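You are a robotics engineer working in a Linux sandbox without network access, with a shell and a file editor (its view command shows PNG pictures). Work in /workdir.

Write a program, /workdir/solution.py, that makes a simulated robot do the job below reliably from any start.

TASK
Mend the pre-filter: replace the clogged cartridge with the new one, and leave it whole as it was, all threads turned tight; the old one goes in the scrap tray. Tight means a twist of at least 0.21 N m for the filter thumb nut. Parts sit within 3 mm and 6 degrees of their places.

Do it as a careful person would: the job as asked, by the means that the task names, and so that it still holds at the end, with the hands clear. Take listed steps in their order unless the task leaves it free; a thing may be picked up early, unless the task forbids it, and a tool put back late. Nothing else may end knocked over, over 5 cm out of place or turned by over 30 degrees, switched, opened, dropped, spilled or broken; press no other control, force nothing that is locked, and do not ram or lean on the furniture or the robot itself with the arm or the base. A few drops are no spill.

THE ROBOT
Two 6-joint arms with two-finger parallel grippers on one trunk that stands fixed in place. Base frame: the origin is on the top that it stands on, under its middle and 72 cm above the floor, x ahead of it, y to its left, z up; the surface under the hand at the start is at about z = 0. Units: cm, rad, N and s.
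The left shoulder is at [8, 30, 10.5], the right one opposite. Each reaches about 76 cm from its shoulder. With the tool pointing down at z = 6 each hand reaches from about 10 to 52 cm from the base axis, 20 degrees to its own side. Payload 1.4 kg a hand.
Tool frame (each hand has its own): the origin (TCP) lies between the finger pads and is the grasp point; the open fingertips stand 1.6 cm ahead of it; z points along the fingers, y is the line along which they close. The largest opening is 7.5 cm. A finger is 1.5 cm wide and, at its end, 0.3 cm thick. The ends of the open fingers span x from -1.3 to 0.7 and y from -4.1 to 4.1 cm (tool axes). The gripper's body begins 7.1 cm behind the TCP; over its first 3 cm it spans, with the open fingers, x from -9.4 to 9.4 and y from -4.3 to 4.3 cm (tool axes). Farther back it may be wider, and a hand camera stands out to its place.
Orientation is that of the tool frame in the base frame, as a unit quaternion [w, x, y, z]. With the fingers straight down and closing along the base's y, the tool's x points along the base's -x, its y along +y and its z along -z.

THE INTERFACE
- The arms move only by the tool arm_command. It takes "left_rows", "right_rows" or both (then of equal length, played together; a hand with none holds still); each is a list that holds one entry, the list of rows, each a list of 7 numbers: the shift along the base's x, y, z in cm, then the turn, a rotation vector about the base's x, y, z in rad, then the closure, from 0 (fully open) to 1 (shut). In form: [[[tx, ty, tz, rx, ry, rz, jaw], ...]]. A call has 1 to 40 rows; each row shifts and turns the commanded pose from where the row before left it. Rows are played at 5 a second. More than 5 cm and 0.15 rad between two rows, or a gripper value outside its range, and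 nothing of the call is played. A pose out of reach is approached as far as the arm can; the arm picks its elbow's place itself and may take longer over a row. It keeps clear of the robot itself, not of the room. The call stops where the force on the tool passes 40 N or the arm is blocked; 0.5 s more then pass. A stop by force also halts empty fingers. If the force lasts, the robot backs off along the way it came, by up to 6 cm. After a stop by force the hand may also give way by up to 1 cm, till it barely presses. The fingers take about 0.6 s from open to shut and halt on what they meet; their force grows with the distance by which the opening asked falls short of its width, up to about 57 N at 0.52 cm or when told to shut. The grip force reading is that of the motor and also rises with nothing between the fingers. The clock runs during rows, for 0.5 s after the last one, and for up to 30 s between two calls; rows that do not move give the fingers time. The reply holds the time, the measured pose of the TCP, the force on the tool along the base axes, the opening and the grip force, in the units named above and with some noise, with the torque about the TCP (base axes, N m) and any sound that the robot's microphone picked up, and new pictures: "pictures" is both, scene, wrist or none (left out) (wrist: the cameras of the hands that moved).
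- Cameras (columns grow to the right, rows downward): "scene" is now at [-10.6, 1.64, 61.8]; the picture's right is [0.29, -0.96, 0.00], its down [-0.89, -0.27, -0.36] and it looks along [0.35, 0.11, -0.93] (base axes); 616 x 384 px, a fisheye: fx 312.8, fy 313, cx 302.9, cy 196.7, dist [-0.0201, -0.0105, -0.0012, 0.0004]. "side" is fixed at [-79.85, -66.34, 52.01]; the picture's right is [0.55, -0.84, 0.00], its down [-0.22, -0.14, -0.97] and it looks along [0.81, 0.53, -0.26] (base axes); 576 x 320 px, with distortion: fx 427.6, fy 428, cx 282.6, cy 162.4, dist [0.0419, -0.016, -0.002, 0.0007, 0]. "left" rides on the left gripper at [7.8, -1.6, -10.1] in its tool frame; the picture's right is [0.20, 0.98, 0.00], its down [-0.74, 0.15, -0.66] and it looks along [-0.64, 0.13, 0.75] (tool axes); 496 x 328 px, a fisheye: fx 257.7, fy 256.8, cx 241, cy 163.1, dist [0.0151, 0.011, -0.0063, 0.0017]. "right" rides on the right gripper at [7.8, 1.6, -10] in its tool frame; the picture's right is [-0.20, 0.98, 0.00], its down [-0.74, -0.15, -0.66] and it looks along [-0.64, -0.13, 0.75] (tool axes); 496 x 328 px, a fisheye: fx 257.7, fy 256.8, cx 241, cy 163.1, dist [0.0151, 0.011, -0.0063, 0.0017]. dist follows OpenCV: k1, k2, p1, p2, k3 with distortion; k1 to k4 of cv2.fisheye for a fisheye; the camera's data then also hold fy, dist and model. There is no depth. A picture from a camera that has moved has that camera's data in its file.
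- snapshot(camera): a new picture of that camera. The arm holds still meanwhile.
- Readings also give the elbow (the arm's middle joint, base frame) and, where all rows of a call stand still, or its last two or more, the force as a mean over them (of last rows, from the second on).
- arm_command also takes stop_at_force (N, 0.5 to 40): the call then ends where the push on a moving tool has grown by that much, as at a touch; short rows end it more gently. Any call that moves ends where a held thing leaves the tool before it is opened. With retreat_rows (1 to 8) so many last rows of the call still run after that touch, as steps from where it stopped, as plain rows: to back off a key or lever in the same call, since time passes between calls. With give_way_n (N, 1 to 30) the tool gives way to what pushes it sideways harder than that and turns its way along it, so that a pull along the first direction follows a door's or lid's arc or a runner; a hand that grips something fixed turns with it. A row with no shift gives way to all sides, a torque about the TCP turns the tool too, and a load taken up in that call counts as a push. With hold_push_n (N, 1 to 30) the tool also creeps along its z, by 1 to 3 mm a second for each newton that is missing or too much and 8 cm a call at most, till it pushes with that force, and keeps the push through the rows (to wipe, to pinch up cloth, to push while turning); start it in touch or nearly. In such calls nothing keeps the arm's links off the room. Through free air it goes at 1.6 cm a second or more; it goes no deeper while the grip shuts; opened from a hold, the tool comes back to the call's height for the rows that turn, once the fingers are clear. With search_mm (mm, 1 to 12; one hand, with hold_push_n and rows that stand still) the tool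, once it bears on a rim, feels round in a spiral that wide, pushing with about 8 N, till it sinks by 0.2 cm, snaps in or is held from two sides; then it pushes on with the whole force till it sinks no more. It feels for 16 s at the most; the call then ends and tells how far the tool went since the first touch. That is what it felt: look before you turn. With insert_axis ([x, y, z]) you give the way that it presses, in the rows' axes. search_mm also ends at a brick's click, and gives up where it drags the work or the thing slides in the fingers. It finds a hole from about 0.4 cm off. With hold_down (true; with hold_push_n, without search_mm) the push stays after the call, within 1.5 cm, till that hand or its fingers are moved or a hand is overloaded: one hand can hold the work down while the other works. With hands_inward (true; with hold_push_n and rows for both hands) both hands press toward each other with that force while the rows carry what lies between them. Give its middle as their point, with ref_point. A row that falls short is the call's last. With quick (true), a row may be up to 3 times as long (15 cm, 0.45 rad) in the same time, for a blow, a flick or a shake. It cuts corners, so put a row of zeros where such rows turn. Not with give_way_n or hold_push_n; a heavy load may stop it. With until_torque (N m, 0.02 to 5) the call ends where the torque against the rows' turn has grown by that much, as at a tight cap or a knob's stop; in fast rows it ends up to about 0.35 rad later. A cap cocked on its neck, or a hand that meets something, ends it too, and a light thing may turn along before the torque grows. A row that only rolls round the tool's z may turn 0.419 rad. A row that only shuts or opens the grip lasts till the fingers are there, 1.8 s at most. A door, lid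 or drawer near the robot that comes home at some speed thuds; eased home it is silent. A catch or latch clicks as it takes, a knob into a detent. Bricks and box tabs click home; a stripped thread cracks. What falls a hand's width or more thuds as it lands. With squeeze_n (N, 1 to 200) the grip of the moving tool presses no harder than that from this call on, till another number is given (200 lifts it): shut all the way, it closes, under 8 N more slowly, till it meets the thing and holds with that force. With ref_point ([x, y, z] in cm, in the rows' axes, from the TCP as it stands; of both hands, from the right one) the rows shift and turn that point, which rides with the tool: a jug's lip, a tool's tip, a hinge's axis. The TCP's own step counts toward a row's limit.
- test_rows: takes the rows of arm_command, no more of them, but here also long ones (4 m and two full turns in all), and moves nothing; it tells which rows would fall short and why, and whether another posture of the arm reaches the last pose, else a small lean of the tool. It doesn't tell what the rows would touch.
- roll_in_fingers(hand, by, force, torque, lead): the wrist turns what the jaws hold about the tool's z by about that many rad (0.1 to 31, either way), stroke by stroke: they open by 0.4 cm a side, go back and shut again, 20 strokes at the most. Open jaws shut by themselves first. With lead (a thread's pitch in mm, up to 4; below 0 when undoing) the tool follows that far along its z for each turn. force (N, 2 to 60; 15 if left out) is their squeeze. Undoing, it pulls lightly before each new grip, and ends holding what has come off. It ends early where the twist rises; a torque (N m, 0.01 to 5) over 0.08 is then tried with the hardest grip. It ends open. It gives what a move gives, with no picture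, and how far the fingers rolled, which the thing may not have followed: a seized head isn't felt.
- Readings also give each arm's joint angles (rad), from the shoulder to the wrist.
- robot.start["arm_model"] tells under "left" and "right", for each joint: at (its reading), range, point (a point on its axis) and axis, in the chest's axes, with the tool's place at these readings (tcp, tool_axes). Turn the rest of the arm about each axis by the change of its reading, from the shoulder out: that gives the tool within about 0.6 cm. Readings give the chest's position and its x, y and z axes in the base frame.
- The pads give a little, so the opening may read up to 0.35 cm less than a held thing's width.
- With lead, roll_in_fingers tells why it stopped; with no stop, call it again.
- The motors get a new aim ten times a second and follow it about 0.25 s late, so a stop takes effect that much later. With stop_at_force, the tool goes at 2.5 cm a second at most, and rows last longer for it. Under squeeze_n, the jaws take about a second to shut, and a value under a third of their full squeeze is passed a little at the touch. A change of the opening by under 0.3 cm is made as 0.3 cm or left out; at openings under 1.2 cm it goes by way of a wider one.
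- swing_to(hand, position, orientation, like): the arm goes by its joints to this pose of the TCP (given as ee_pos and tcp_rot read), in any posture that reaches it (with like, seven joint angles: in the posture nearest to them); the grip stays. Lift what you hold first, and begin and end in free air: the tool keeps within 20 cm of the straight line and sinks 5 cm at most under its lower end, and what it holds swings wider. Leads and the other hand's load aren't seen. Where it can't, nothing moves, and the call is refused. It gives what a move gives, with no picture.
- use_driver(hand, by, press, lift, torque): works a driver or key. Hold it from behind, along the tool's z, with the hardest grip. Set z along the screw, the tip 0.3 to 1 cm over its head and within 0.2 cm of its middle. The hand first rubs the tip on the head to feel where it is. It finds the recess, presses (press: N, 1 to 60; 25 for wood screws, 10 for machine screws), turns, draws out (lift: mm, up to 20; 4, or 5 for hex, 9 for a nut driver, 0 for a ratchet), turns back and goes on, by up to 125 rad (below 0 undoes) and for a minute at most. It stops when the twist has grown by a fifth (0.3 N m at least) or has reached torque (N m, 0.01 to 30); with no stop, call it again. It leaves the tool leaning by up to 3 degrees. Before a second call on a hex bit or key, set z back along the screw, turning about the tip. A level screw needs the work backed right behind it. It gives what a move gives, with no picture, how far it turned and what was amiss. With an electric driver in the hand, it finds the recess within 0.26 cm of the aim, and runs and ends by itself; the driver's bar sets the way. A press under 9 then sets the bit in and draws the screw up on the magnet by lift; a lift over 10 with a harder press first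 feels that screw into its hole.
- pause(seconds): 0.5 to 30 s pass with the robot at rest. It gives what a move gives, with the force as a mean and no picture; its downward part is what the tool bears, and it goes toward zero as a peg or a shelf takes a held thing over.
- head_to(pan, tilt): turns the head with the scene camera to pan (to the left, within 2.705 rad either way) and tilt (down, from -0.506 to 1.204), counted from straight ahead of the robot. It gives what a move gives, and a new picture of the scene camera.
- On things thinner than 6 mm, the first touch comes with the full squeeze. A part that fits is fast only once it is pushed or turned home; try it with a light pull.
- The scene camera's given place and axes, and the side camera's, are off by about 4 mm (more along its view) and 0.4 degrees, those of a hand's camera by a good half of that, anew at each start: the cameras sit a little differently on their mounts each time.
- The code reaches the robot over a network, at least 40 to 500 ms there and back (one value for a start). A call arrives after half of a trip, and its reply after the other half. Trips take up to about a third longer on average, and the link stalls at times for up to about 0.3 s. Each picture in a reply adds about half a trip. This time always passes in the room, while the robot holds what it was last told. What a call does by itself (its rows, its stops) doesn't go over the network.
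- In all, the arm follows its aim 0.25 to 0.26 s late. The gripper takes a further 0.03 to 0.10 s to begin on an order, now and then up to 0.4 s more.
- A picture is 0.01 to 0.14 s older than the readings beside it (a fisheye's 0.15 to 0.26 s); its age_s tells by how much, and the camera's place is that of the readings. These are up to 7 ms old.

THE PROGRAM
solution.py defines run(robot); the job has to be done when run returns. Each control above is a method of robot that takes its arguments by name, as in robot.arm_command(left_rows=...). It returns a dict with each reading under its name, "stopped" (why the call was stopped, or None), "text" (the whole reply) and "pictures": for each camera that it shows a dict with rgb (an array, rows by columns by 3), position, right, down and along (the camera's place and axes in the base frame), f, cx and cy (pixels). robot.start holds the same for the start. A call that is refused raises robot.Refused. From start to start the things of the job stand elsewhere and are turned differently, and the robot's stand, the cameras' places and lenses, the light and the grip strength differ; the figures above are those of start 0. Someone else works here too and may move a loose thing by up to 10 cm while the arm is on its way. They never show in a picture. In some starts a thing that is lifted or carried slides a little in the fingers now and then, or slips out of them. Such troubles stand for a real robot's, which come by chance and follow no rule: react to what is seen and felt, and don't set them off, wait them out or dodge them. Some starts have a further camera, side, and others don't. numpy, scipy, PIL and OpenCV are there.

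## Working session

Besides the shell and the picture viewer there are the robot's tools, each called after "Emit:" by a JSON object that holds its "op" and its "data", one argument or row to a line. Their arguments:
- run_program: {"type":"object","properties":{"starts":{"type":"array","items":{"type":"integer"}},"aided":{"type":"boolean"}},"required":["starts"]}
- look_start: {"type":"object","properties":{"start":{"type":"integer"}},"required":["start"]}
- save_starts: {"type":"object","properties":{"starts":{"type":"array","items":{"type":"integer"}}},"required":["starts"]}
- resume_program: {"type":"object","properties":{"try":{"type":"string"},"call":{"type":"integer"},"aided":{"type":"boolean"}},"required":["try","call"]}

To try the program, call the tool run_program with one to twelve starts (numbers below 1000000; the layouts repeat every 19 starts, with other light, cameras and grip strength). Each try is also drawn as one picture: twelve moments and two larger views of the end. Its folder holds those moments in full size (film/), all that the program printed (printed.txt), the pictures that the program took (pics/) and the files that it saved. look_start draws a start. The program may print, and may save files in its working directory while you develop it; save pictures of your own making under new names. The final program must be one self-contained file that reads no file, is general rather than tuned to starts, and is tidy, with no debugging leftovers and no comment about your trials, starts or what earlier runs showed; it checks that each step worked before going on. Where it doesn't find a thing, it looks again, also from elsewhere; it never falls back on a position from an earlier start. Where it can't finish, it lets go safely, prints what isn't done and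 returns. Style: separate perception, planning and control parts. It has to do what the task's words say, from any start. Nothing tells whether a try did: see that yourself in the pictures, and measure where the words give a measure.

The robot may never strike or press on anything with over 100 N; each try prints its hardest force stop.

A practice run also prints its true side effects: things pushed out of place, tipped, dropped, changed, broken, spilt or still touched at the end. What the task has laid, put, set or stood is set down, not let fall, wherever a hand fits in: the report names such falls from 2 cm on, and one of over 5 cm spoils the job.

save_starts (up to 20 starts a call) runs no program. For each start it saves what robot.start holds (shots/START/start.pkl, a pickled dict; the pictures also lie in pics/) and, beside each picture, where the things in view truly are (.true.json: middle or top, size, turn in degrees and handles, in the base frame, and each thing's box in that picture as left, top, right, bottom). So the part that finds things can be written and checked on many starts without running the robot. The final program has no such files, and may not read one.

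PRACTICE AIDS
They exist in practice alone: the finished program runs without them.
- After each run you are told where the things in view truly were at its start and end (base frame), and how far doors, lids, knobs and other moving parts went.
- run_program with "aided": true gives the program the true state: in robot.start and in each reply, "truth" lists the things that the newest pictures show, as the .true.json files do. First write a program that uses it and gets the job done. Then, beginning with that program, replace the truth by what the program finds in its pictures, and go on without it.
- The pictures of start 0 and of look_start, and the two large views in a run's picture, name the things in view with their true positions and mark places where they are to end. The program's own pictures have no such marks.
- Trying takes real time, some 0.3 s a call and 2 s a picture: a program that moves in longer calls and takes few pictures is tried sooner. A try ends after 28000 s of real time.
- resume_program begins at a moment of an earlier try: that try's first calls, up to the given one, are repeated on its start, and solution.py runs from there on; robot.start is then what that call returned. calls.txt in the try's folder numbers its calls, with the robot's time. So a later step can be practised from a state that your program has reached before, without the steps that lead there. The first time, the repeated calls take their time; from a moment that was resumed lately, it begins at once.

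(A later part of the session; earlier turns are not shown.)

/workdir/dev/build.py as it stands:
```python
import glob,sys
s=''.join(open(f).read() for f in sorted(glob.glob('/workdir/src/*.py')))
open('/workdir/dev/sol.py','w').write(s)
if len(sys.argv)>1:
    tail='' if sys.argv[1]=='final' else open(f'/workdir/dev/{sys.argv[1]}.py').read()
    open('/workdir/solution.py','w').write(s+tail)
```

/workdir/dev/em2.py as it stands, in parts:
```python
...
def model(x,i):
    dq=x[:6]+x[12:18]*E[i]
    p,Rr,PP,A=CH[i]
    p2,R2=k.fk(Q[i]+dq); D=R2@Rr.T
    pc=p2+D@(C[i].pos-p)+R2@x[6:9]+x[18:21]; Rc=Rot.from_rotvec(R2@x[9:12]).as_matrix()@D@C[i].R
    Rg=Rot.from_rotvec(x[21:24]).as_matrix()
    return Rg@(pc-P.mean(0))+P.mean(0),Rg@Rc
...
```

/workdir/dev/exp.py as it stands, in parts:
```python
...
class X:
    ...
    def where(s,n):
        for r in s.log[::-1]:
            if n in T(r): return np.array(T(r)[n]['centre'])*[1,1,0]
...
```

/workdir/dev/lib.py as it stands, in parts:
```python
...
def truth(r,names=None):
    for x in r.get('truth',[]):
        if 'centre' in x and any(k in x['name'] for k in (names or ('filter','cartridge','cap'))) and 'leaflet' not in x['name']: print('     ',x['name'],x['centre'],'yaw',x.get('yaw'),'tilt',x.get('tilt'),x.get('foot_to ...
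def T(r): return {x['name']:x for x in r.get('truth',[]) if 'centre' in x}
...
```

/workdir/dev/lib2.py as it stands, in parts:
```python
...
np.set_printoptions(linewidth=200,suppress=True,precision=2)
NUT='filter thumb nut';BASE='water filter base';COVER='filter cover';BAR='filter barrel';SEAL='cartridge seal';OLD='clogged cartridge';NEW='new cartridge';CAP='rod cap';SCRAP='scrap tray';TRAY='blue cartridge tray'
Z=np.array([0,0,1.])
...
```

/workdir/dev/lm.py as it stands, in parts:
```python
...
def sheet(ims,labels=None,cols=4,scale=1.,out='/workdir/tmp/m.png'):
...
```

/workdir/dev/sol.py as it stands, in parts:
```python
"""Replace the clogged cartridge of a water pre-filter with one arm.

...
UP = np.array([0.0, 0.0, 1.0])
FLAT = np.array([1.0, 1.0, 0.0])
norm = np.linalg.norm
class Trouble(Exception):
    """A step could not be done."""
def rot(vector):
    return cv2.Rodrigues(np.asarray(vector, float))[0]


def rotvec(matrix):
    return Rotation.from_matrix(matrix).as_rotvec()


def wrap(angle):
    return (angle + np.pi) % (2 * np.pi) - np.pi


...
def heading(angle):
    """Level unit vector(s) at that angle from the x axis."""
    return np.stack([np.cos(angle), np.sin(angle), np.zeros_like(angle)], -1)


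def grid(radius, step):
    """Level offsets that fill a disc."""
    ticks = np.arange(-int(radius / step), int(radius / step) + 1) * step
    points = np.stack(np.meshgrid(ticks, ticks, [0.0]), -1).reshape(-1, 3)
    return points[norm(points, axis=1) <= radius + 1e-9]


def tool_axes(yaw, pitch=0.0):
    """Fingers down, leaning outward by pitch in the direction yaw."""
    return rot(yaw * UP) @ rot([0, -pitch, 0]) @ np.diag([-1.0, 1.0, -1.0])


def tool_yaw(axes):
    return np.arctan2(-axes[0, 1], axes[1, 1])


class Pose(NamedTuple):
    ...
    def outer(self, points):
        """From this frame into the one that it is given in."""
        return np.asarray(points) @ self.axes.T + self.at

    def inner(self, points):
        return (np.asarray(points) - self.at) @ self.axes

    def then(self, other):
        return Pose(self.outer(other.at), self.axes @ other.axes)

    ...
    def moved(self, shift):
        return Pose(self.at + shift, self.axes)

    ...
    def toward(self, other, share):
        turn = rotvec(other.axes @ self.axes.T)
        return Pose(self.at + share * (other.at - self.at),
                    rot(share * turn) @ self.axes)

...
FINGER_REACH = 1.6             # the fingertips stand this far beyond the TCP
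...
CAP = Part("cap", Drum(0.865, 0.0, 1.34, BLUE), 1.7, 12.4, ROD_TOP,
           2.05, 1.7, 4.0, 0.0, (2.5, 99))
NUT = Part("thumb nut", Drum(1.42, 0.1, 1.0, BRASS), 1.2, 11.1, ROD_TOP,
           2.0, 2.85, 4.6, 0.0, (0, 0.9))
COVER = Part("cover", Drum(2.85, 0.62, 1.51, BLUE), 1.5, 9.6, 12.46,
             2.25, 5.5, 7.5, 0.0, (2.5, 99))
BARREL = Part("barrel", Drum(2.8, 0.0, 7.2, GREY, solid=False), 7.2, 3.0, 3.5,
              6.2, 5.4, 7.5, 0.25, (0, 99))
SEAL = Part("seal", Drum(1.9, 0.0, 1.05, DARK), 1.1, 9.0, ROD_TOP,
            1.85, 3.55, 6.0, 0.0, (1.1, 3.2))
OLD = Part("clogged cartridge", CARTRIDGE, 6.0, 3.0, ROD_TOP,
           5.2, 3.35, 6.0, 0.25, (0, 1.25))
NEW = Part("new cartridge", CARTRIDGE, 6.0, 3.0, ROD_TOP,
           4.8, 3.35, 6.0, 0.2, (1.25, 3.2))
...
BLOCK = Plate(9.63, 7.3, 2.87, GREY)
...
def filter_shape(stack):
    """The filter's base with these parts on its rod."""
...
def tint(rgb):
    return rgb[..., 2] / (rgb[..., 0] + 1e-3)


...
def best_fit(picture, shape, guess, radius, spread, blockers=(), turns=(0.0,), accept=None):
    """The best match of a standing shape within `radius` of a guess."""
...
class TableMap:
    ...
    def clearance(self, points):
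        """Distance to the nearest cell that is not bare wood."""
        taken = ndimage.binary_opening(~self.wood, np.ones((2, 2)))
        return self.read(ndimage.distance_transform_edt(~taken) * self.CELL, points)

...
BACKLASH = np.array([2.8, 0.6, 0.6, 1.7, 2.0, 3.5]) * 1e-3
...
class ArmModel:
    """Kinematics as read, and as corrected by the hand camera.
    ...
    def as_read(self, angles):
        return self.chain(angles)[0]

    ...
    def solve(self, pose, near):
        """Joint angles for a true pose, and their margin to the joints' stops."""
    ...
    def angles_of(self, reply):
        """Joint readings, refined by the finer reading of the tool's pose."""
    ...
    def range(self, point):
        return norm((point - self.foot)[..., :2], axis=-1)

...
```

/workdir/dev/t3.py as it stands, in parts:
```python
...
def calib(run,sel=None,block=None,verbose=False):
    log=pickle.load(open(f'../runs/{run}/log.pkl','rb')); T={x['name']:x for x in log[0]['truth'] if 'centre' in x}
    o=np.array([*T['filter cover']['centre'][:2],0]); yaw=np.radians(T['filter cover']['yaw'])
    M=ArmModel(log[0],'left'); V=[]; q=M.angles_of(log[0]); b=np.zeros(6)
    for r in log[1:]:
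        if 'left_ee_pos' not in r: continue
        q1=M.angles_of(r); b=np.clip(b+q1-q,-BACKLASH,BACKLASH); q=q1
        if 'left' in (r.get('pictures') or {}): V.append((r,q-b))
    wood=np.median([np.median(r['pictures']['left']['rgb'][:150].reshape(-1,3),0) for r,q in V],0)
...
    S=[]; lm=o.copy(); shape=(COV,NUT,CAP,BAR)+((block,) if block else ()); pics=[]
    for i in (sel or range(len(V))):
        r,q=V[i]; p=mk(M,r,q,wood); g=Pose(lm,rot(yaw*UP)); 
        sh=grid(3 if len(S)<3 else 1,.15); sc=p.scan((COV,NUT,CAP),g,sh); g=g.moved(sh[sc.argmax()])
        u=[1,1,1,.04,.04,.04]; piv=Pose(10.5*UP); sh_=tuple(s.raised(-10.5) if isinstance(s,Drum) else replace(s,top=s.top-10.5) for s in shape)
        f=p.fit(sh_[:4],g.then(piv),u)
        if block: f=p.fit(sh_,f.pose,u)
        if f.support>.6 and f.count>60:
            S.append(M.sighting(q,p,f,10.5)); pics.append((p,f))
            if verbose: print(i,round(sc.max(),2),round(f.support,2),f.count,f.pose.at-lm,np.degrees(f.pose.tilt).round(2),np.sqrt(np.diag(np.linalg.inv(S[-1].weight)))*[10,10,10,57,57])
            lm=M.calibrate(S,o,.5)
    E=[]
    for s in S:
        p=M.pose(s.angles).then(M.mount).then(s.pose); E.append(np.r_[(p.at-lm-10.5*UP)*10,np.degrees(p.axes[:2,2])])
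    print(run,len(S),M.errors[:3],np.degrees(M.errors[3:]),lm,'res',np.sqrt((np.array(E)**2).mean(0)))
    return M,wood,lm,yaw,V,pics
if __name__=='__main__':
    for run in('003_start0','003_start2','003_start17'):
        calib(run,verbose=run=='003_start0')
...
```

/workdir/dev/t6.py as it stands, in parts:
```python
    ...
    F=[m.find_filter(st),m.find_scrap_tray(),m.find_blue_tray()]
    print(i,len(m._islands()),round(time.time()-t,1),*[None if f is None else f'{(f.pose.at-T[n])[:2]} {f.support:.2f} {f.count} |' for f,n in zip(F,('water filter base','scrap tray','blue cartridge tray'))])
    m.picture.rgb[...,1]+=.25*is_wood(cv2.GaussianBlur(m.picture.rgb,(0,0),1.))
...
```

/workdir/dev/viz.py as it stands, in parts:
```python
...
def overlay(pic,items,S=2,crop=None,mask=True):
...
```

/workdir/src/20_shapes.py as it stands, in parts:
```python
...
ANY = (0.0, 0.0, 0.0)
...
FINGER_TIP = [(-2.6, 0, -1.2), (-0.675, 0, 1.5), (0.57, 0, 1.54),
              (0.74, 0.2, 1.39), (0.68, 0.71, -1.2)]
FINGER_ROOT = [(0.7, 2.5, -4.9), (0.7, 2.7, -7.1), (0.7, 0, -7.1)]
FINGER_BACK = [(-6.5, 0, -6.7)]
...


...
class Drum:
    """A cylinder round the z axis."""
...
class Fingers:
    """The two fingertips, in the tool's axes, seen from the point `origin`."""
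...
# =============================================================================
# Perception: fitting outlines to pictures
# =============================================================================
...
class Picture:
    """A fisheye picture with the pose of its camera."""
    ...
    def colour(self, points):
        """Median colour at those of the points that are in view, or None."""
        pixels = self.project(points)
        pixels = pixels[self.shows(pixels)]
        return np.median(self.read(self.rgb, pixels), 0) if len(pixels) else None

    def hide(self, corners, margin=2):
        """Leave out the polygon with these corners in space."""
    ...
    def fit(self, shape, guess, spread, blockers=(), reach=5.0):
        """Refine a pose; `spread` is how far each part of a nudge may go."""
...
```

View /workdir/tmp/m.png

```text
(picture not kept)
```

```bash
cd /workdir; cat > src/50_plan.py <<'E'

# =============================================================================
# Planning
# =============================================================================

SAFE_HEIGHT = 15.0             # nothing that the arm passes over is taller
JOINT_MARGIN = 0.05
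TURNS = (0.0, 0.45, -0.45, 0.8, -0.8, 1.2, -1.2, 1.6, -1.6)
PITCHES = (0.0, 0.1, 0.2, 0.25, 0.35, 0.45, 0.55, 0.65, 0.75)


def choose_arm(arms, base, trays):
    """The arm that has the filter nearest, if the trays are within its reach."""
    def cost(arm):
        farthest = max(arm.model.range(tray) for tray in trays)
        return arm.model.range(base) + 2 * max(0.0, farthest - 62)
    return min(arms, key=cost)


def eased(count):
    """Shares of a way, one for each row, that end gently."""
    return np.r_[np.arange(1, count), count - 0.35, count - 0.1, count] / count


def straight(start, goal, step=2.5, turn=0.12):
    length = norm(goal.at - start.at)
    count = int(max(1, np.ceil(length / step),
                    np.ceil(norm(rotvec(goal.axes @ start.axes.T)) / turn)))
    shares = eased(count) if length / count > 0.6 else np.arange(1, count + 1) / count
    return [start.toward(goal, share) for share in shares]


def arc(model, start, goal):
    """A way round the arm's foot, along which the hand keeps facing outward."""
    def polar(pose):
        bearing, yaw = model.bearing(pose.at), tool_yaw(pose.axes)
        place = np.array([bearing, model.range(pose.at), pose.at[2], wrap(yaw - bearing)])
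        return place, Pose(np.zeros(3), rot(-yaw * UP) @ pose.axes)

    (first, first_lean), (last, last_lean) = polar(start), polar(goal)
    swing, stretch, rise, roll = np.abs(last - first)
    length = np.hypot(swing * max(first[1], last[1]), np.hypot(stretch, rise))
    angle = max(swing, roll, abs(last[0] + last[3] - first[0] - first[3]))
    angle += norm(rotvec(last_lean.axes @ first_lean.axes.T))
    way = []
    for share in eased(int(max(1, np.ceil(length / 3.2), np.ceil(angle / 0.12)))):
        bearing, reach, height, turn = first + share * (last - first)
        way.append(Pose(model.foot + reach * heading(bearing) + height * UP,
                        rot((bearing + turn) * UP) @ first_lean.toward(last_lean, share).axes))
    return way


def within_reach(model, pose, near, most=0.6):
    """The pose, leaning outward as far as the joints need; and its angles."""
    hinge = np.cross(heading(model.bearing(pose.at)), UP)
    for lean in np.arange(0, most + 0.01, 0.04):
        leaning = Pose(pose.at, rot(lean * hinge) @ pose.axes)
        angles, margin = model.solve(leaning, near)
        if margin > JOINT_MARGIN:
            break
    return leaning, angles


def seed_angles(model, point):
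    """Joint angles from which the inverse kinematics finds the usual posture."""
    return np.r_[model.rest[0] - model.bearing(point), model.rest[1:]]


def route(model, start, goal, hang):
    """Up, round at a safe height, and down; the load hangs that far below the TCP."""
    def aloft(pose):
        raised = pose.moved(max(0.0, SAFE_HEIGHT + hang - pose.at[2]) * UP)
        return within_reach(model, raised, seed_angles(model, pose.at))[0]

    first, last = aloft(start), aloft(goal)
    way = straight(start, first) if first.at[2] > start.at[2] + 0.2 else []
    near = seed_angles(model, start.at)
    for pose in arc(model, way[-1] if way else start, last):
        pose, near = within_reach(model, pose, near)
        way.append(pose)
    return way + straight(last, goal)


def vantage(model, point, yaw, pitch, distance=5.5):
    """A tool pose from which the hand camera sees a point clear of the fingers."""
    axes = tool_axes(yaw, pitch)
    pose = Pose(point - axes @ (1.0, 0.0, distance), axes)
    return within_reach(model, pose, seed_angles(model, point))[0]


def reachable(model, poses):
    return all(model.solve(pose, seed_angles(model, pose.at))[1] > JOINT_MARGIN
               for pose in poses)


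def choose_spot(model, table, part, base, taken):
    """Bare table for a part, handy for the arm and clear of the other things."""
    bearings, reaches = np.meshgrid(np.arange(-2.0, 2.0, 0.04), np.arange(19.0, 38.0))
    bearings, reaches = bearings.ravel(), reaches.ravel()
    spots = model.foot + reaches[:, None] * heading(bearings)
    room = table.clearance(spots) - part.opening / 2 - 1.5
    room = np.minimum(room, norm((spots - base) * FLAT, axis=1) - 14.5)
    for other, pose in taken.items():
        gap = 10.0 if max(part.height, other.height) > 3 else 8.0
        room = np.minimum(room, norm((spots - pose.at) * FLAT, axis=1) - gap)
    beyond = table.clearance(spots + 7 * heading(bearings))
    cost = (np.abs(bearings - model.bearing(base)) + 0.12 * np.abs(reaches - 25)
            + 0.25 * np.maximum(2 - room, 0) + 10 * np.maximum(-room, 0)
            + 0.3 * np.maximum(4 - beyond, 0))
    if room[cost.argmin()] < -1.5:
        raise Trouble(f"there is no room on the table for the {part.name}")
    return spots[cost.argmin()]


def next_probe(misses, yaw):
    """Where a hole most likely is, off the aim, after it was missed at these offsets."""
    if not misses:
        return np.zeros(3)
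    places = grid(0.6, 0.03)
    local = places @ rot(yaw * UP) / (0.17, 0.11, 1)
    odds = np.exp(-0.5 * (local ** 2).sum(1))
    for miss in misses:
        odds *= 1 - 0.95 * np.exp(-(norm(places - miss * FLAT, axis=1) / 0.13) ** 4)
    caught = norm(places[:, None] - places, axis=-1) < 0.13
    return places[(caught @ odds).argmax()]

E
cat > src/60_arm.py <<'E'

# =============================================================================
# Control: one arm
# =============================================================================

class Slipped(Trouble):
    """The held part has left the fingers."""


class Arm:
    """Moves a soft arm to true poses, leading each joint by its friction."""

    FRICTION = np.array([6, 10, 16, 11, 8, 7]) * 1e-3
    WRIST_LAG = np.array([0, 0, 0, 0.09, 0.09, 0.09])
    ROW_TIME = 0.2

    def __init__(self, robot, side):
        self.robot, self.side = robot, side
        self.model = ArmModel(robot.start, side)
        self.reply = robot.start
        self.read = self.model.angles_of(robot.start)
        self.command = self.model.as_read(self.read)
        self.friction = self.FRICTION.copy()
        self.play, self.lead, self.bias = np.zeros((3, 6))
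        self.jaw = 0.0
        self.wood = None
        self.stopped = None
        self.heard = ""

    @property
    def angles(self):
        return self.read - self.play

    @property
    def pose(self):
        return self.model.pose(self.angles)

    @property
    def width(self):
        return self.reply[self.side + "_grip_width"]

    @property
    def twist(self):
        return self.reply[self.side + "_ft_torque"][2]

    @property
    def push(self):
        return self.reply[self.side + "_contact_force"][2]

    def _take(self, reply, way=()):
        """Keep the readings, and track where each joint lies in its backlash."""
        read = self.model.angles_of(reply)
        play = np.clip(self.play + read - self.read, -BACKLASH, BACKLASH)
        if len(way) > 2:
            planned = self.play
            for step in np.diff(way, axis=0):
                planned = np.clip(planned + step, -BACKLASH, BACKLASH)
            play = np.where(np.ptp(way, axis=0) > 0.03, planned, play)
        self.reply, self.read, self.play = reply, read, play
        self.heard += "".join(line for line in reply["text"].splitlines()
                              if line.startswith("heard"))

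    def _rows(self, aims, longest=(4.8, 0.145)):
        """Rows that lead from the last command through (pose as read, jaw) aims."""
        rows, last = [], self.command
        for pose, jaw in aims:
            shift, turn = pose.at - last.at, rotvec(pose.axes @ last.axes.T)
            count = int(max(1, np.ceil(norm(shift) / longest[0]),
                            np.ceil(norm(turn) / longest[1])))
            rows += [np.r_[shift / count, turn / count, jaw].tolist()] * count
            last = pose
        return rows

    def _send(self, aims, way=(), **options):
        rows = self._rows(aims, (14, 0.44)) if options.get("quick") else self._rows(aims)
        for first in range(0, len(rows), 40):
            reply = self.robot.arm_command(
                **{self.side + "_rows": [rows[first:first + 40]]}, **options)
            short = "as far as the arm can" in reply["text"]
            if reply["stopped"] or short:
                break
        self.command, self.jaw = aims[-1]
        self.stopped = reply["stopped"]
        self._take(reply, () if self.stopped or short else way)
        if self.stopped or short:
            self.resync()
        if short:
            raise Trouble("the arm cannot get there")
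        if self.stopped and "until_torque" not in options:
            raise Trouble(f"the arm was stopped: {self.stopped}")

    def resync(self):
        """Make the command what the arm reads, so that it is known again."""
        self.command, self.lead = self.model.as_read(self.read), np.zeros(6)
        x, y, z, w = Rotation.from_matrix(self.command.axes).as_quat().tolist()
        try:
            self._take(self.robot.swing_to(hand=self.side, position=self.command.at.tolist(),
                                           orientation=[w, x, y, z]))
        except self.robot.Refused:
            pass

    def _joint_way(self, poses, start):
        way = [start]
        for pose in poses:
            way.append(self.model.solve(pose, way[-1])[0])
        return np.array(way)

    def _aims(self, way, jaw):
        """Aims that make the joints follow a way, ahead by friction and lag."""
        aims = []
        speeds = np.vstack([way[2:] - way[:-2], np.zeros(6)]) / (2 * self.ROW_TIME)
        for step, angles, speed in zip(np.diff(way, axis=0), way[1:], speeds):
            self.lead = np.clip(self.lead + step / 0.0015, -1, 1)
            ahead = self.bias + self.lead * (self.friction + BACKLASH) + speed * self.WRIST_LAG
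            aims.append((self.model.as_read(angles + ahead), jaw))
        return aims

    def follow(self, poses, opening=None, free=True):
        """Go through true poses, one a row; in free air the joints' errors are learnt."""
        way = self._joint_way(poses, self.angles)
        self._send(self._aims(way, self.jaw if opening is None else self._jaw(opening)), way)
        if free:
            error = (np.abs(way[-1] - way[0]) > 0.01) * np.clip(way[-1] - self.angles, -0.01, 0.01)
            self.bias = self.bias + 0.25 * error
            self.friction = np.clip(self.friction + 0.1 * error * self.lead,
                                    0.3 * self.FRICTION, 2.5 * self.FRICTION)

    def move(self, goal, step=2.5, **options):
        self.follow(straight(self.pose, goal, step), **options)

    def travel(self, goal, hang=FINGER_REACH, **options):
        self.follow(route(self.model, self.pose, goal, hang), **options)

    def allows(self, poses):
        """Whether the arm can follow these poses and keep clear of the robot."""
        way = self._joint_way(poses, self.angles)[1:]
        way = way[np.unique(np.linspace(0, len(way) - 1, 38).round().astype(int))]
        rows = self._rows([(self.model.as_read(angles), 0.0) for angles in way], (99, 9))
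        try:
            reply = self.robot.test_rows(**{self.side + "_rows": [rows]})
        except self.robot.Refused:
            return False
        return "would fall short" not in reply["text"]

    def settle(self, goal, tolerance=0.06, tries=5, upright=0.3):
        """Creep up to a nearby pose, joint by joint; height counts by `upright`."""
        share, last = np.full(6, 0.8), np.zeros(6)
        for _ in range(tries):
            if norm((goal.at - self.pose.at) * (1, 1, upright)) < tolerance:
                break
            error = self.model.solve(goal, self.angles)[0] - self.angles
            moving = np.abs(error) > 0.0012
            self.lead = np.sign(error) * moving
            share, last = np.where(moving & (self.lead == last), share + 0.15, 0.8), self.lead
            ahead = np.where(moving, error + self.lead * (share * self.friction + BACKLASH),
                             self.play)
            self._send([(self.model.as_read(self.angles + self.bias + ahead), self.jaw)])

    def relax(self):
        """Stop pressing on whatever the tool touches."""
        self.lead = np.zeros(6)
        self._send([(self.model.as_read(self.read + self.bias), self.jaw)])

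    @staticmethod
    def _jaw(opening):
        return float(np.clip(1 - opening / 7.5, 0, 1))

    def open(self, opening):
        self._send([(self.command, self._jaw(opening))] * 2)

    def shut(self, force):
        self._send([(self.command, 1.0)] * 2, squeeze_n=force)

    def stroke(self, back, forth, opening, force, **options):
        """Open, follow the poses `back`, shut, and follow the poses `forth`."""
        returning = self._joint_way(back, self.angles)
        aims = [(self.command, self._jaw(opening))] + self._aims(returning, self._jaw(opening))
        if options:
            self._send(aims, returning, quick=True)
            self.shut(force)
            aims = [(self.command, 1.0)]
        turning = self._joint_way(forth, returning[-1])
        aims += [(aims[-1][0], 1.0)] + self._aims(turning, 1.0)
        self._send(aims, turning, quick=True, squeeze_n=force, **options)

    def shoot(self):
        self._send([(self.command, self.jaw)], pictures="wrist")
        return self.reply["pictures"][self.side]

    def picture(self, data, between_fingers=False):
        """A hand picture, less what the fingers hide (of things between them, or beyond)."""
        tool = self.pose
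        picture = Picture(data, tool.then(self.model.mount), self.wood)
        fingers = Fingers(self.width, np.zeros(3))
        corners = (FINGER_TIP[2:] + FINGER_ROOT if between_fingers
                   else FINGER_TIP + FINGER_ROOT + FINGER_BACK)
        for side in (-1, 1):
            picture.hide(tool.outer(fingers.corners(corners, side)), 1 if between_fingers else 2)
        picture.hide(tool.outer(HAND_BODY))
        return picture

E
python - <<'E'
s=open('/workdir/src/20_shapes.py').read()
s=s.replace("FINGER_BACK = [(-6.5, 0, -6.7)]\n","FINGER_BACK = [(-6.5, 0, -6.7)]\nHAND_BODY = [(-6, -7, -5), (-6, 7, -5), (4, 7, -8), (4, -7, -8)]\n")
open('/workdir/src/20_shapes.py','w').write(s)
E
cd dev; python build.py; cat > t7.py <<'E'
# measure every picture of the recorded chain, and compare with the truth
from t3 import *
import t3
M,wood,lm,yaw,V,pics=calib('003_start0',sel=[0,1,2,3,4,7,9,12,13,14,16],block=BLOCK)
L=pickle.load(open('../runs/012_start0/log.pkl','rb'))
N={CAP:'rod cap',NUT:'filter thumb nut',COVER:'filter cover',BARREL:'filter barrel',SEAL:'cartridge seal',OLD:'clogged cartridge',NEW:'new cartridge'} if 0 else None
import sol
P=dict(cap=sol.CAP,nut=sol.NUT,cover=sol.COVER,barrel=sol.BARREL,seal=sol.SEAL,old=sol.OLD,new=sol.NEW)
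TN=dict(cap='rod cap',nut='filter thumb nut',cover='filter cover',barrel='filter barrel',seal='cartridge seal',old='clogged cartridge',new='new cartridge')
class A: pass
def pic(i,between=False):
    r=L[i]; a=Arm.__new__(Arm); a.model=M; a.side='left'; a.reply=r; a.read=r['q']; a.play=r['b']; a.wood=wood
    return a.picture(r['pictures']['left'],between),a.pose
def truth(i,k):
    for r in L[i::-1]:
        for t in r.get('truth',[]):
            if t['name']==TN[k] and 'centre' in t: return np.array([*t['centre'][:2],t['foot_top_z'][0]])+(lm-[14.1,8.5,0]),t['tilt']
ims=[];lab=[]
print('table')
for i,k in ((19,'cap'),(366,'cap'),(65,'nut'),(267,'nut'),(82,'cover'),(240,'cover'),(100,'barrel'),(217,'barrel'),(122,'seal'),(179,'seal'),(152,'new'),(146,'old')):
    p,tool=pic(i); c,_=truth(i,k); t=time.time()
    f=best_fit(p,P[k].shape,Pose(c*FLAT+(.5 if k in('new','old') else 0)*UP+[3,-2,0]),11,[.5,.5,.3,.01,.01,0])
    col=p.colour(f.pose.outer(.65*P[k].drum.radius*heading(np.arange(12)*np.pi/6)+P[k].height*UP))
    print(i,k,(f.pose.at-c)*10,round(f.support,2),f.count,col,tint(col).round(2),round(time.time()-t,2),'others',{o:round(best_fit(p,P[o].shape,Pose(c*FLAT),3,[.5,.5,.15,.01,.01,0]).support,2) for o in P if o!=k})
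    ims.append(overlay(p,[(P[k].shape,f.pose)],2,(120,0,360,200))); lab.append(i)
print('filter')
S=[P[k] for k in('old','seal','barrel','cover','nut','cap')]; n=[P['new']]
for i,st in ((4,S),(68,S[:4]),(85,S[:3]),(103,S[:2]),(126,S[:1]),(149,[]),(176,n),(237,n+[P['barrel']]),(264,n+S[2:4]),(363,n+S[2:5]),(404,n+S[2:])):
    p,tool=pic(i); sh=filter_shape(st); g=Pose(lm+[.5,.4,0],rot(yaw*UP)); out=[]
    for s in (sh,sh[:1]+tuple(replace(d,cue=None) for d in sh[1:]),sh+(Drum(.3,max([3]+[q.seat+q.height for q in st]),13.,ANY),)):
        f=best_fit(p,s,g,1.5,[.5,.5,.15,.005,.005,.1]); out.append(f'{(f.pose.outer(13.1*UP)-lm-13.1*UP)*10} {f.support:.2f} {f.count}')
    print(i,*out,sep='   '); ims.append(overlay(p,[(s,f.pose)],2,(120,0,360,200))); lab.append(i)
sheet(ims,lab,4,out='../tmp/m1.png'); ims=[];lab=[]
print('held')
for k,I in (('cap',(9,12,15,376,379,388)),('nut',(56,58,61,273,276,285)),('cover',(72,75,78,245,248,257)),('barrel',(90,93,96,224,227,230)),('seal',(112,115,118,186,189,198)),('old',(136,139,142)),('new',(158,161,169))):
    for i in I:
        p,tool=pic(i,k!='barrel'); c,tl=truth(i,k); ax=rot(tool_yaw(tool.axes)*UP)
        g=Pose(tool.at*FLAT+c[2]*UP,ax)
        f=p.fit(P[k].shape,g,[.3,.08,.3,.01,.04,0]); f2=p.fit(P[k].shape,g,[.3,.08,.05,.01,.02,0])
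        print(i,k,'true',(c-g.at)@ax*10,tl,'fit',g.inner(f.pose.at)*10,np.degrees(rotvec(ax.T@f.pose.axes))[:2],f'{f.support:.2f}',f.count,'tight',g.inner(f2.pose.at)*10,f'{f2.support:.2f}')
        ims.append(overlay(p,[(P[k].shape,f.pose)],2,(160,30,320,200))); lab.append(i)
sheet(ims,lab,6,out='../tmp/m2.png')
E
sed -i 's/^    ms=\[M.fit_mount.*/    [M.fit_mount(r["pictures"]["left"],r["left_grip_width"],wood) for r,q in V[:5]]/; /^    at=np.array/d; /^    M.mount=Pose/d' t3.py; python t7.py
```

```text
003_start0 11 [ 0.89  0.27 -1.36] [-0.34 -0.64  0.74  0.34 -1.96  4.54 -2.31  0.89] [13.88  8.43  0.  ] res [0.58 0.42 0.4  0.26 0.18]
table
19 cap [ 1.74 -1.04 -1.01] 0.9 27 [0.33 0.57 1.2 ] 3.65 0.14 others {'nut': np.float64(0.14), 'cover': np.float64(0.07), 'barrel': np.float64(0.13), 'seal': np.float64(0.15), 'old': np.float64(0.16), 'new': np.float64(0.16)}
366 cap [ 1.56 -0.91 -1.36] 0.9 32 [0.31 0.62 1.3 ] 4.18 0.22 others {'nut': np.float64(0.13), 'cover': np.float64(0.08), 'barrel': np.float64(0.13), 'seal': np.float64(0.15), 'old': np.float64(0.11), 'new': np.float64(0.11)}
65 nut [ 1.11  0.9  -0.25] 0.91 37 [0.46 0.41 0.1 ] 0.22 0.16 others {'cap': np.float64(0.31), 'cover': np.float64(0.08), 'barrel': np.float64(0.07), 'seal': np.float64(0.24), 'old': np.float64(0.18), 'new': np.float64(0.18)}
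267 nut [ 1.27  1.08 -1.14] 0.88 41 [0.33 0.29 0.05] 0.16 0.25 others {'cap': np.float64(0.38), 'cover': np.float64(0.09), 'barrel': np.float64(0.07), 'seal': np.float64(0.21), 'old': np.float64(0.17), 'new': np.float64(0.17)}
82 cover [ 1.09  2.44 -2.05] 0.97 75 [0.3  0.68 1.57] 5.29 0.17 others {'cap': np.float64(0.26), 'nut': np.float64(0.1), 'barrel': np.float64(0.34), 'seal': np.float64(0.27), 'old': np.float64(0.2), 'new': np.float64(0.2)}
240 cover [ 0.8   2.44 -1.82] 0.91 84 [0.27 0.64 1.44] 5.33 0.29 others {'cap': np.float64(0.27), 'nut': np.float64(0.1), 'barrel': np.float64(0.28), 'seal': np.float64(0.25), 'old': np.float64(0.21), 'new': np.float64(0.21)}
100 barrel [ 82.72 -35.49   1.33] 0.46 78 [0.79 0.77 0.65] 0.83 0.71 others {'cap': np.float64(0.11), 'nut': np.float64(0.06), 'cover': np.float64(0.15), 'seal': np.float64(0.21), 'old': np.float64(0.11), 'new': np.float64(0.11)}
217 barrel [-0.48  2.66 -1.9 ] 0.49 122 [0.85 0.93 0.93] 1.1 0.5 others {'cap': np.float64(0.13), 'nut': np.float64(0.12), 'cover': np.float64(0.22), 'seal': np.float64(0.25), 'old': np.float64(0.16), 'new': np.float64(0.16)}
122 seal [-1.49  4.64 -3.22] 0.99 49 [0.32 0.39 0.54] 1.68 0.26 others {'cap': np.float64(0.28), 'nut': np.float64(0.29), 'cover': np.float64(0.13), 'barrel': np.float64(0.14), 'old': np.float64(0.33), 'new': np.float64(0.33)}
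179 seal [-1.38  5.4  -2.96] 0.99 58 [0.28 0.34 0.45] 1.64 0.43 others {'cap': np.float64(0.28), 'nut': np.float64(0.27), 'cover': np.float64(0.13), 'barrel': np.float64(0.16), 'old': np.float64(0.31), 'new': np.float64(0.31)}
152 new [-0.29 -0.05 -0.61] 0.72 112 [1.02 1.23 1.63] 1.59 0.41 others {'cap': np.float64(0.18), 'nut': np.float64(0.36), 'cover': np.float64(0.2), 'barrel': np.float64(0.18), 'seal': np.float64(0.22), 'old': np.float64(0.72)}
146 old [ 0.47 -4.4   2.44] 0.61 107 [0.65 0.61 0.56] 0.86 0.32 others {'cap': np.float64(0.08), 'nut': np.float64(0.3), 'cover': np.float64(0.08), 'barrel': np.float64(0.24), 'seal': np.float64(0.44), 'new': np.float64(0.61)}
filter
4   [-0.34 -0.02 -0.56] 0.82 195   [-0.26 -0.34 -0.45] 0.96 47   [-0.34 -0.02 -0.55] 0.79 203
68   [ 0.71 -1.01 -1.25] 0.90 135   [ 0.75 -1.61 -0.69] 0.96 50   [ 0.67 -1.09 -1.32] 0.88 159
85   [ 1.4  -1.36 -0.44] 0.77 134   [ 1.26 -0.55  0.24] 0.89 37   [ 1.43 -1.32 -0.45] 0.74 157
103   [ 0.17 -1.03 -1.76] 0.83 143   [-0.15 -1.25 -0.27] 0.93 55   [ 0.05 -0.91 -1.88] 0.79 168
126   [ 0.36 -1.03  0.57] 0.73 153   [ 0.12 -1.08  0.59] 0.95 40   [ 0.31 -1.12  0.46] 0.75 184
149   [-0.1  -0.98  0.03] 0.79 35   [-0.1  -0.98  0.03] 0.79 35   [-0.57 -0.4  -0.24] 0.74 84
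176   [ 0.06 -1.48  0.32] 0.75 133   [ 0.54 -1.45 -0.23] 0.95 37   [ 0.28 -1.48 -0.05] 0.74 163
237   [-0.37 -1.09  1.16] 0.70 130   [ 0.27 -1.45  0.25] 0.89 34   [-0.3  -1.15  0.86] 0.69 154
264   [-0.8  -0.16 -1.14] 0.88 132   [-0.66 -0.91 -0.34] 0.94 48   [-0.84 -0.2  -1.18] 0.84 156
363   [-0.49 -0.49 -1.15] 0.88 175   [-0.26 -1.18 -0.49] 0.95 49   [-0.45 -0.45 -1.13] 0.86 191
404   [-0.92 -0.48 -0.96] 0.82 195   [-0.73 -1.13 -0.4 ] 0.96 50   [-0.92 -0.48 -0.97] 0.79 203
held
9 cap true [-0.27 -0.06  0.  ] 1 fit [ 0.94  0.24 -1.73] [-0.    0.03] 0.91 25 tight [ 0.01  0.04 -0.24] 0.88
12 cap true [-0.44 -0.17  0.  ] 0 fit [ 1.17  0.15 -2.35] [ 0.04 -0.02] 0.88 25 tight [-0.19 -0.15 -0.29] 0.80
15 cap true [-2.22 -0.28  0.  ] 1 fit [ 1.64  0.28 -4.27] [-0.03 -0.53] 0.86 23 tight [-0.68 -0.32 -0.13] 0.60
376 cap true [-2.9  -0.66  0.  ] 0 fit [ 1.68  0.3  -4.69] [-0.02 -0.54] 0.85 24 tight [-0.84 -0.31 -0.12] 0.57
379 cap true [ 0.55 -0.65  0.  ] 0 fit [ 1.8   0.27 -4.4 ] [-0.01 -0.59] 0.83 24 tight [-0.54 -0.23 -0.1 ] 0.60
388 cap true [ 0.05 -0.01  0.  ] 0 fit [ 1.04  0.18 -1.9 ] [-0.    0.02] 0.95 24 tight [-0.03 -0.08 -0.3 ] 0.90
56 nut true [-1.57 -0.42  0.  ] 0 fit [-0.55 -0.07  0.77] [ 0.04 -0.42] 0.73 47 tight [-0.17  0.    0.13] 0.73
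58 nut true [-0.23 -0.72  0.  ] 0 fit [ 0.62 -0.09 -0.85] [ 0.02 -0.14] 0.82 47 tight [ 0.12 -0.15 -0.16] 0.81
61 nut true [-2.19 -0.51  0.  ] 0 fit [-0.55 -0.12 -1.81] [0.02 0.34] 0.79 48 tight [-1.62 -0.32 -0.33] 0.76
273 nut true [-3.78 -0.79  0.  ] 0 fit [-1.31  0.1  -1.16] [-0.    0.26] 0.76 47 tight [-1.97  0.02 -0.26] 0.73
276 nut true [-0.55 -0.83  0.  ] 0 fit [-1.41  0.03 -1.43] [0.01 0.44] 0.89 47 tight [-2.16 -0.11 -0.34] 0.86
285 nut true [-0.07 -0.21  0.  ] 1 fit [-0.75 -0.03  0.69] [-0.01  0.16] 0.82 47 tight [-0.36  0.04  0.13] 0.83
72 cover true [-1.48  0.37  0.  ] 0 fit [ 0.02  0.11 -1.15] [-0.12 -0.84] 0.87 95 tight [-0.54  0.07 -0.46] 0.85
75 cover true [-0.01  0.26  0.  ] 0 fit [-0.14  0.07 -1.18] [ 0.12 -0.52] 0.89 96 tight [-0.61  0.05 -0.58] 0.88
78 cover true [-2.91 -1.54  0.  ] 0 fit [-0.42  0.38 -2.92] [ 0.12 -0.25] 0.94 96 tight [-1.5   0.26 -1.51] 0.89
245 cover true [-2.83 -1.24  0.  ] 0 fit [-0.41  0.33 -2.98] [-0.   -0.64] 0.90 96 tight [-1.67  0.16 -1.38] 0.84
248 cover true [-0.19 -1.86  0.  ] 0 fit [-0.82  0.27 -2.42] [0.05 0.45] 0.96 96 tight [-1.53  0.19 -1.46] 0.94
257 cover true [-0.85  0.29  0.  ] 0 fit [-0.45  0.01 -0.63] [-0.09  0.15] 0.90 96 tight [-0.65 -0.01 -0.38] 0.91
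90 barrel true [-2.78  0.56  0.  ] 0 fit [ 0.35 -0.74  0.17] [-0.31 -1.17] 0.50 114 tight [ 0.22 -0.69 -0.01] 0.50
93 barrel true [0.41 0.26 0.  ] 0 fit [ 1.1   1.36 -0.74] [-0.48  0.72] 0.43 113 tight [ 1.03  1.38 -0.42] 0.42
96 barrel true [-1.7  -2.11  0.  ] 0 fit [ 1.76  0.49 -2.23] [0.22 0.77] 0.59 111 tight [ 1.55  0.42 -1.63] 0.57
224 barrel true [-2.65 -2.2   0.  ] 0 fit [ 3.45  0.58 -2.53] [ 0.26 -2.32] 0.51 113 tight [ 2.72  0.55 -1.96] 0.48
227 barrel true [-0.94 -1.91  0.  ] 0 fit [ 1.37 -0.24 -3.73] [0.03 1.08] 0.37 112 tight [-0.3  -0.39 -0.01] 0.27
230 barrel true [ 0.02 -0.26  0.  ] 0 fit [ 2.28  0.98 -1.43] [-0.41  2.19] 0.38 111 tight [ 2.11  1.18 -0.55] 0.36
112 seal true [-1.24 -0.08  0.  ] 0 fit [ 1.82  0.27 -2.98] [-0.13 -0.76] 0.90 59 tight [ 0.51  0.02 -1.13] 0.83
115 seal true [-0.05 -0.32  0.  ] 0 fit [ 1.79  0.31 -3.15] [-0.16 -0.88] 0.97 59 tight [ 0.34 -0.03 -1.12] 0.89
118 seal true [-5.  -3.3  0. ] 0 fit [ 1.24  0.43 -3.22] [-0.13 -0.01] 0.89 61 tight [-0.18  0.09 -1.18] 0.84
186 seal true [-2.82 -2.48  0.  ] 0 fit [ 3.64  0.54 -3.73] [-0.08 -0.31] 0.88 58 tight [ 1.66 -0.22 -0.91] 0.77
189 seal true [ 0.89 -1.48  0.  ] 0 fit [ 3.87  0.65 -3.6 ] [-0.05 -0.46] 0.94 58 tight [ 2.08  0.05 -1.  ] 0.84
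198 seal true [1.46 0.26 0.  ] 0 fit [ 4.17  0.37 -3.5 ] [-0.1  -0.97] 0.95 59 tight [ 2.34 -0.12 -0.96] 0.84
136 old true [-1.12  0.33  0.  ] 0 fit [ 2.22 -0.21  0.63] [-0.24 -0.22] 0.50 113 tight [ 2.36 -0.2   0.53] 0.50
139 old true [ 1.1  -0.48  0.  ] 1 fit [ 1.83 -0.25  0.51] [-0.35  0.04] 0.72 115 tight [ 1.88 -0.25  0.45] 0.72
142 old true [-1.94  0.91  0.  ] 1 fit [ 3.71 -0.12 -3.37] [-0.5   1.83] 0.39 111 tight [ 3.04 -0.   -0.36] 0.31
158 new true [-1.52 -1.19  0.  ] 0 fit [ 0.17  0.04 -1.07] [ 0.03 -0.05] 0.63 106 tight [-0.02  0.05 -0.88] 0.62
161 new true [ 0.96 -1.03  0.  ] 1 fit [ 3.41  0.13 -3.22] [-0.26 -0.81] 0.82 110 tight [ 2.73  0.12 -2.39] 0.78
169 new true [-0.44 -0.52  0.  ] 1 fit [-0.14 -0.71  0.03] [-0.71  0.11] 0.80 106 tight [-0.13 -0.71  0.02] 0.80
```

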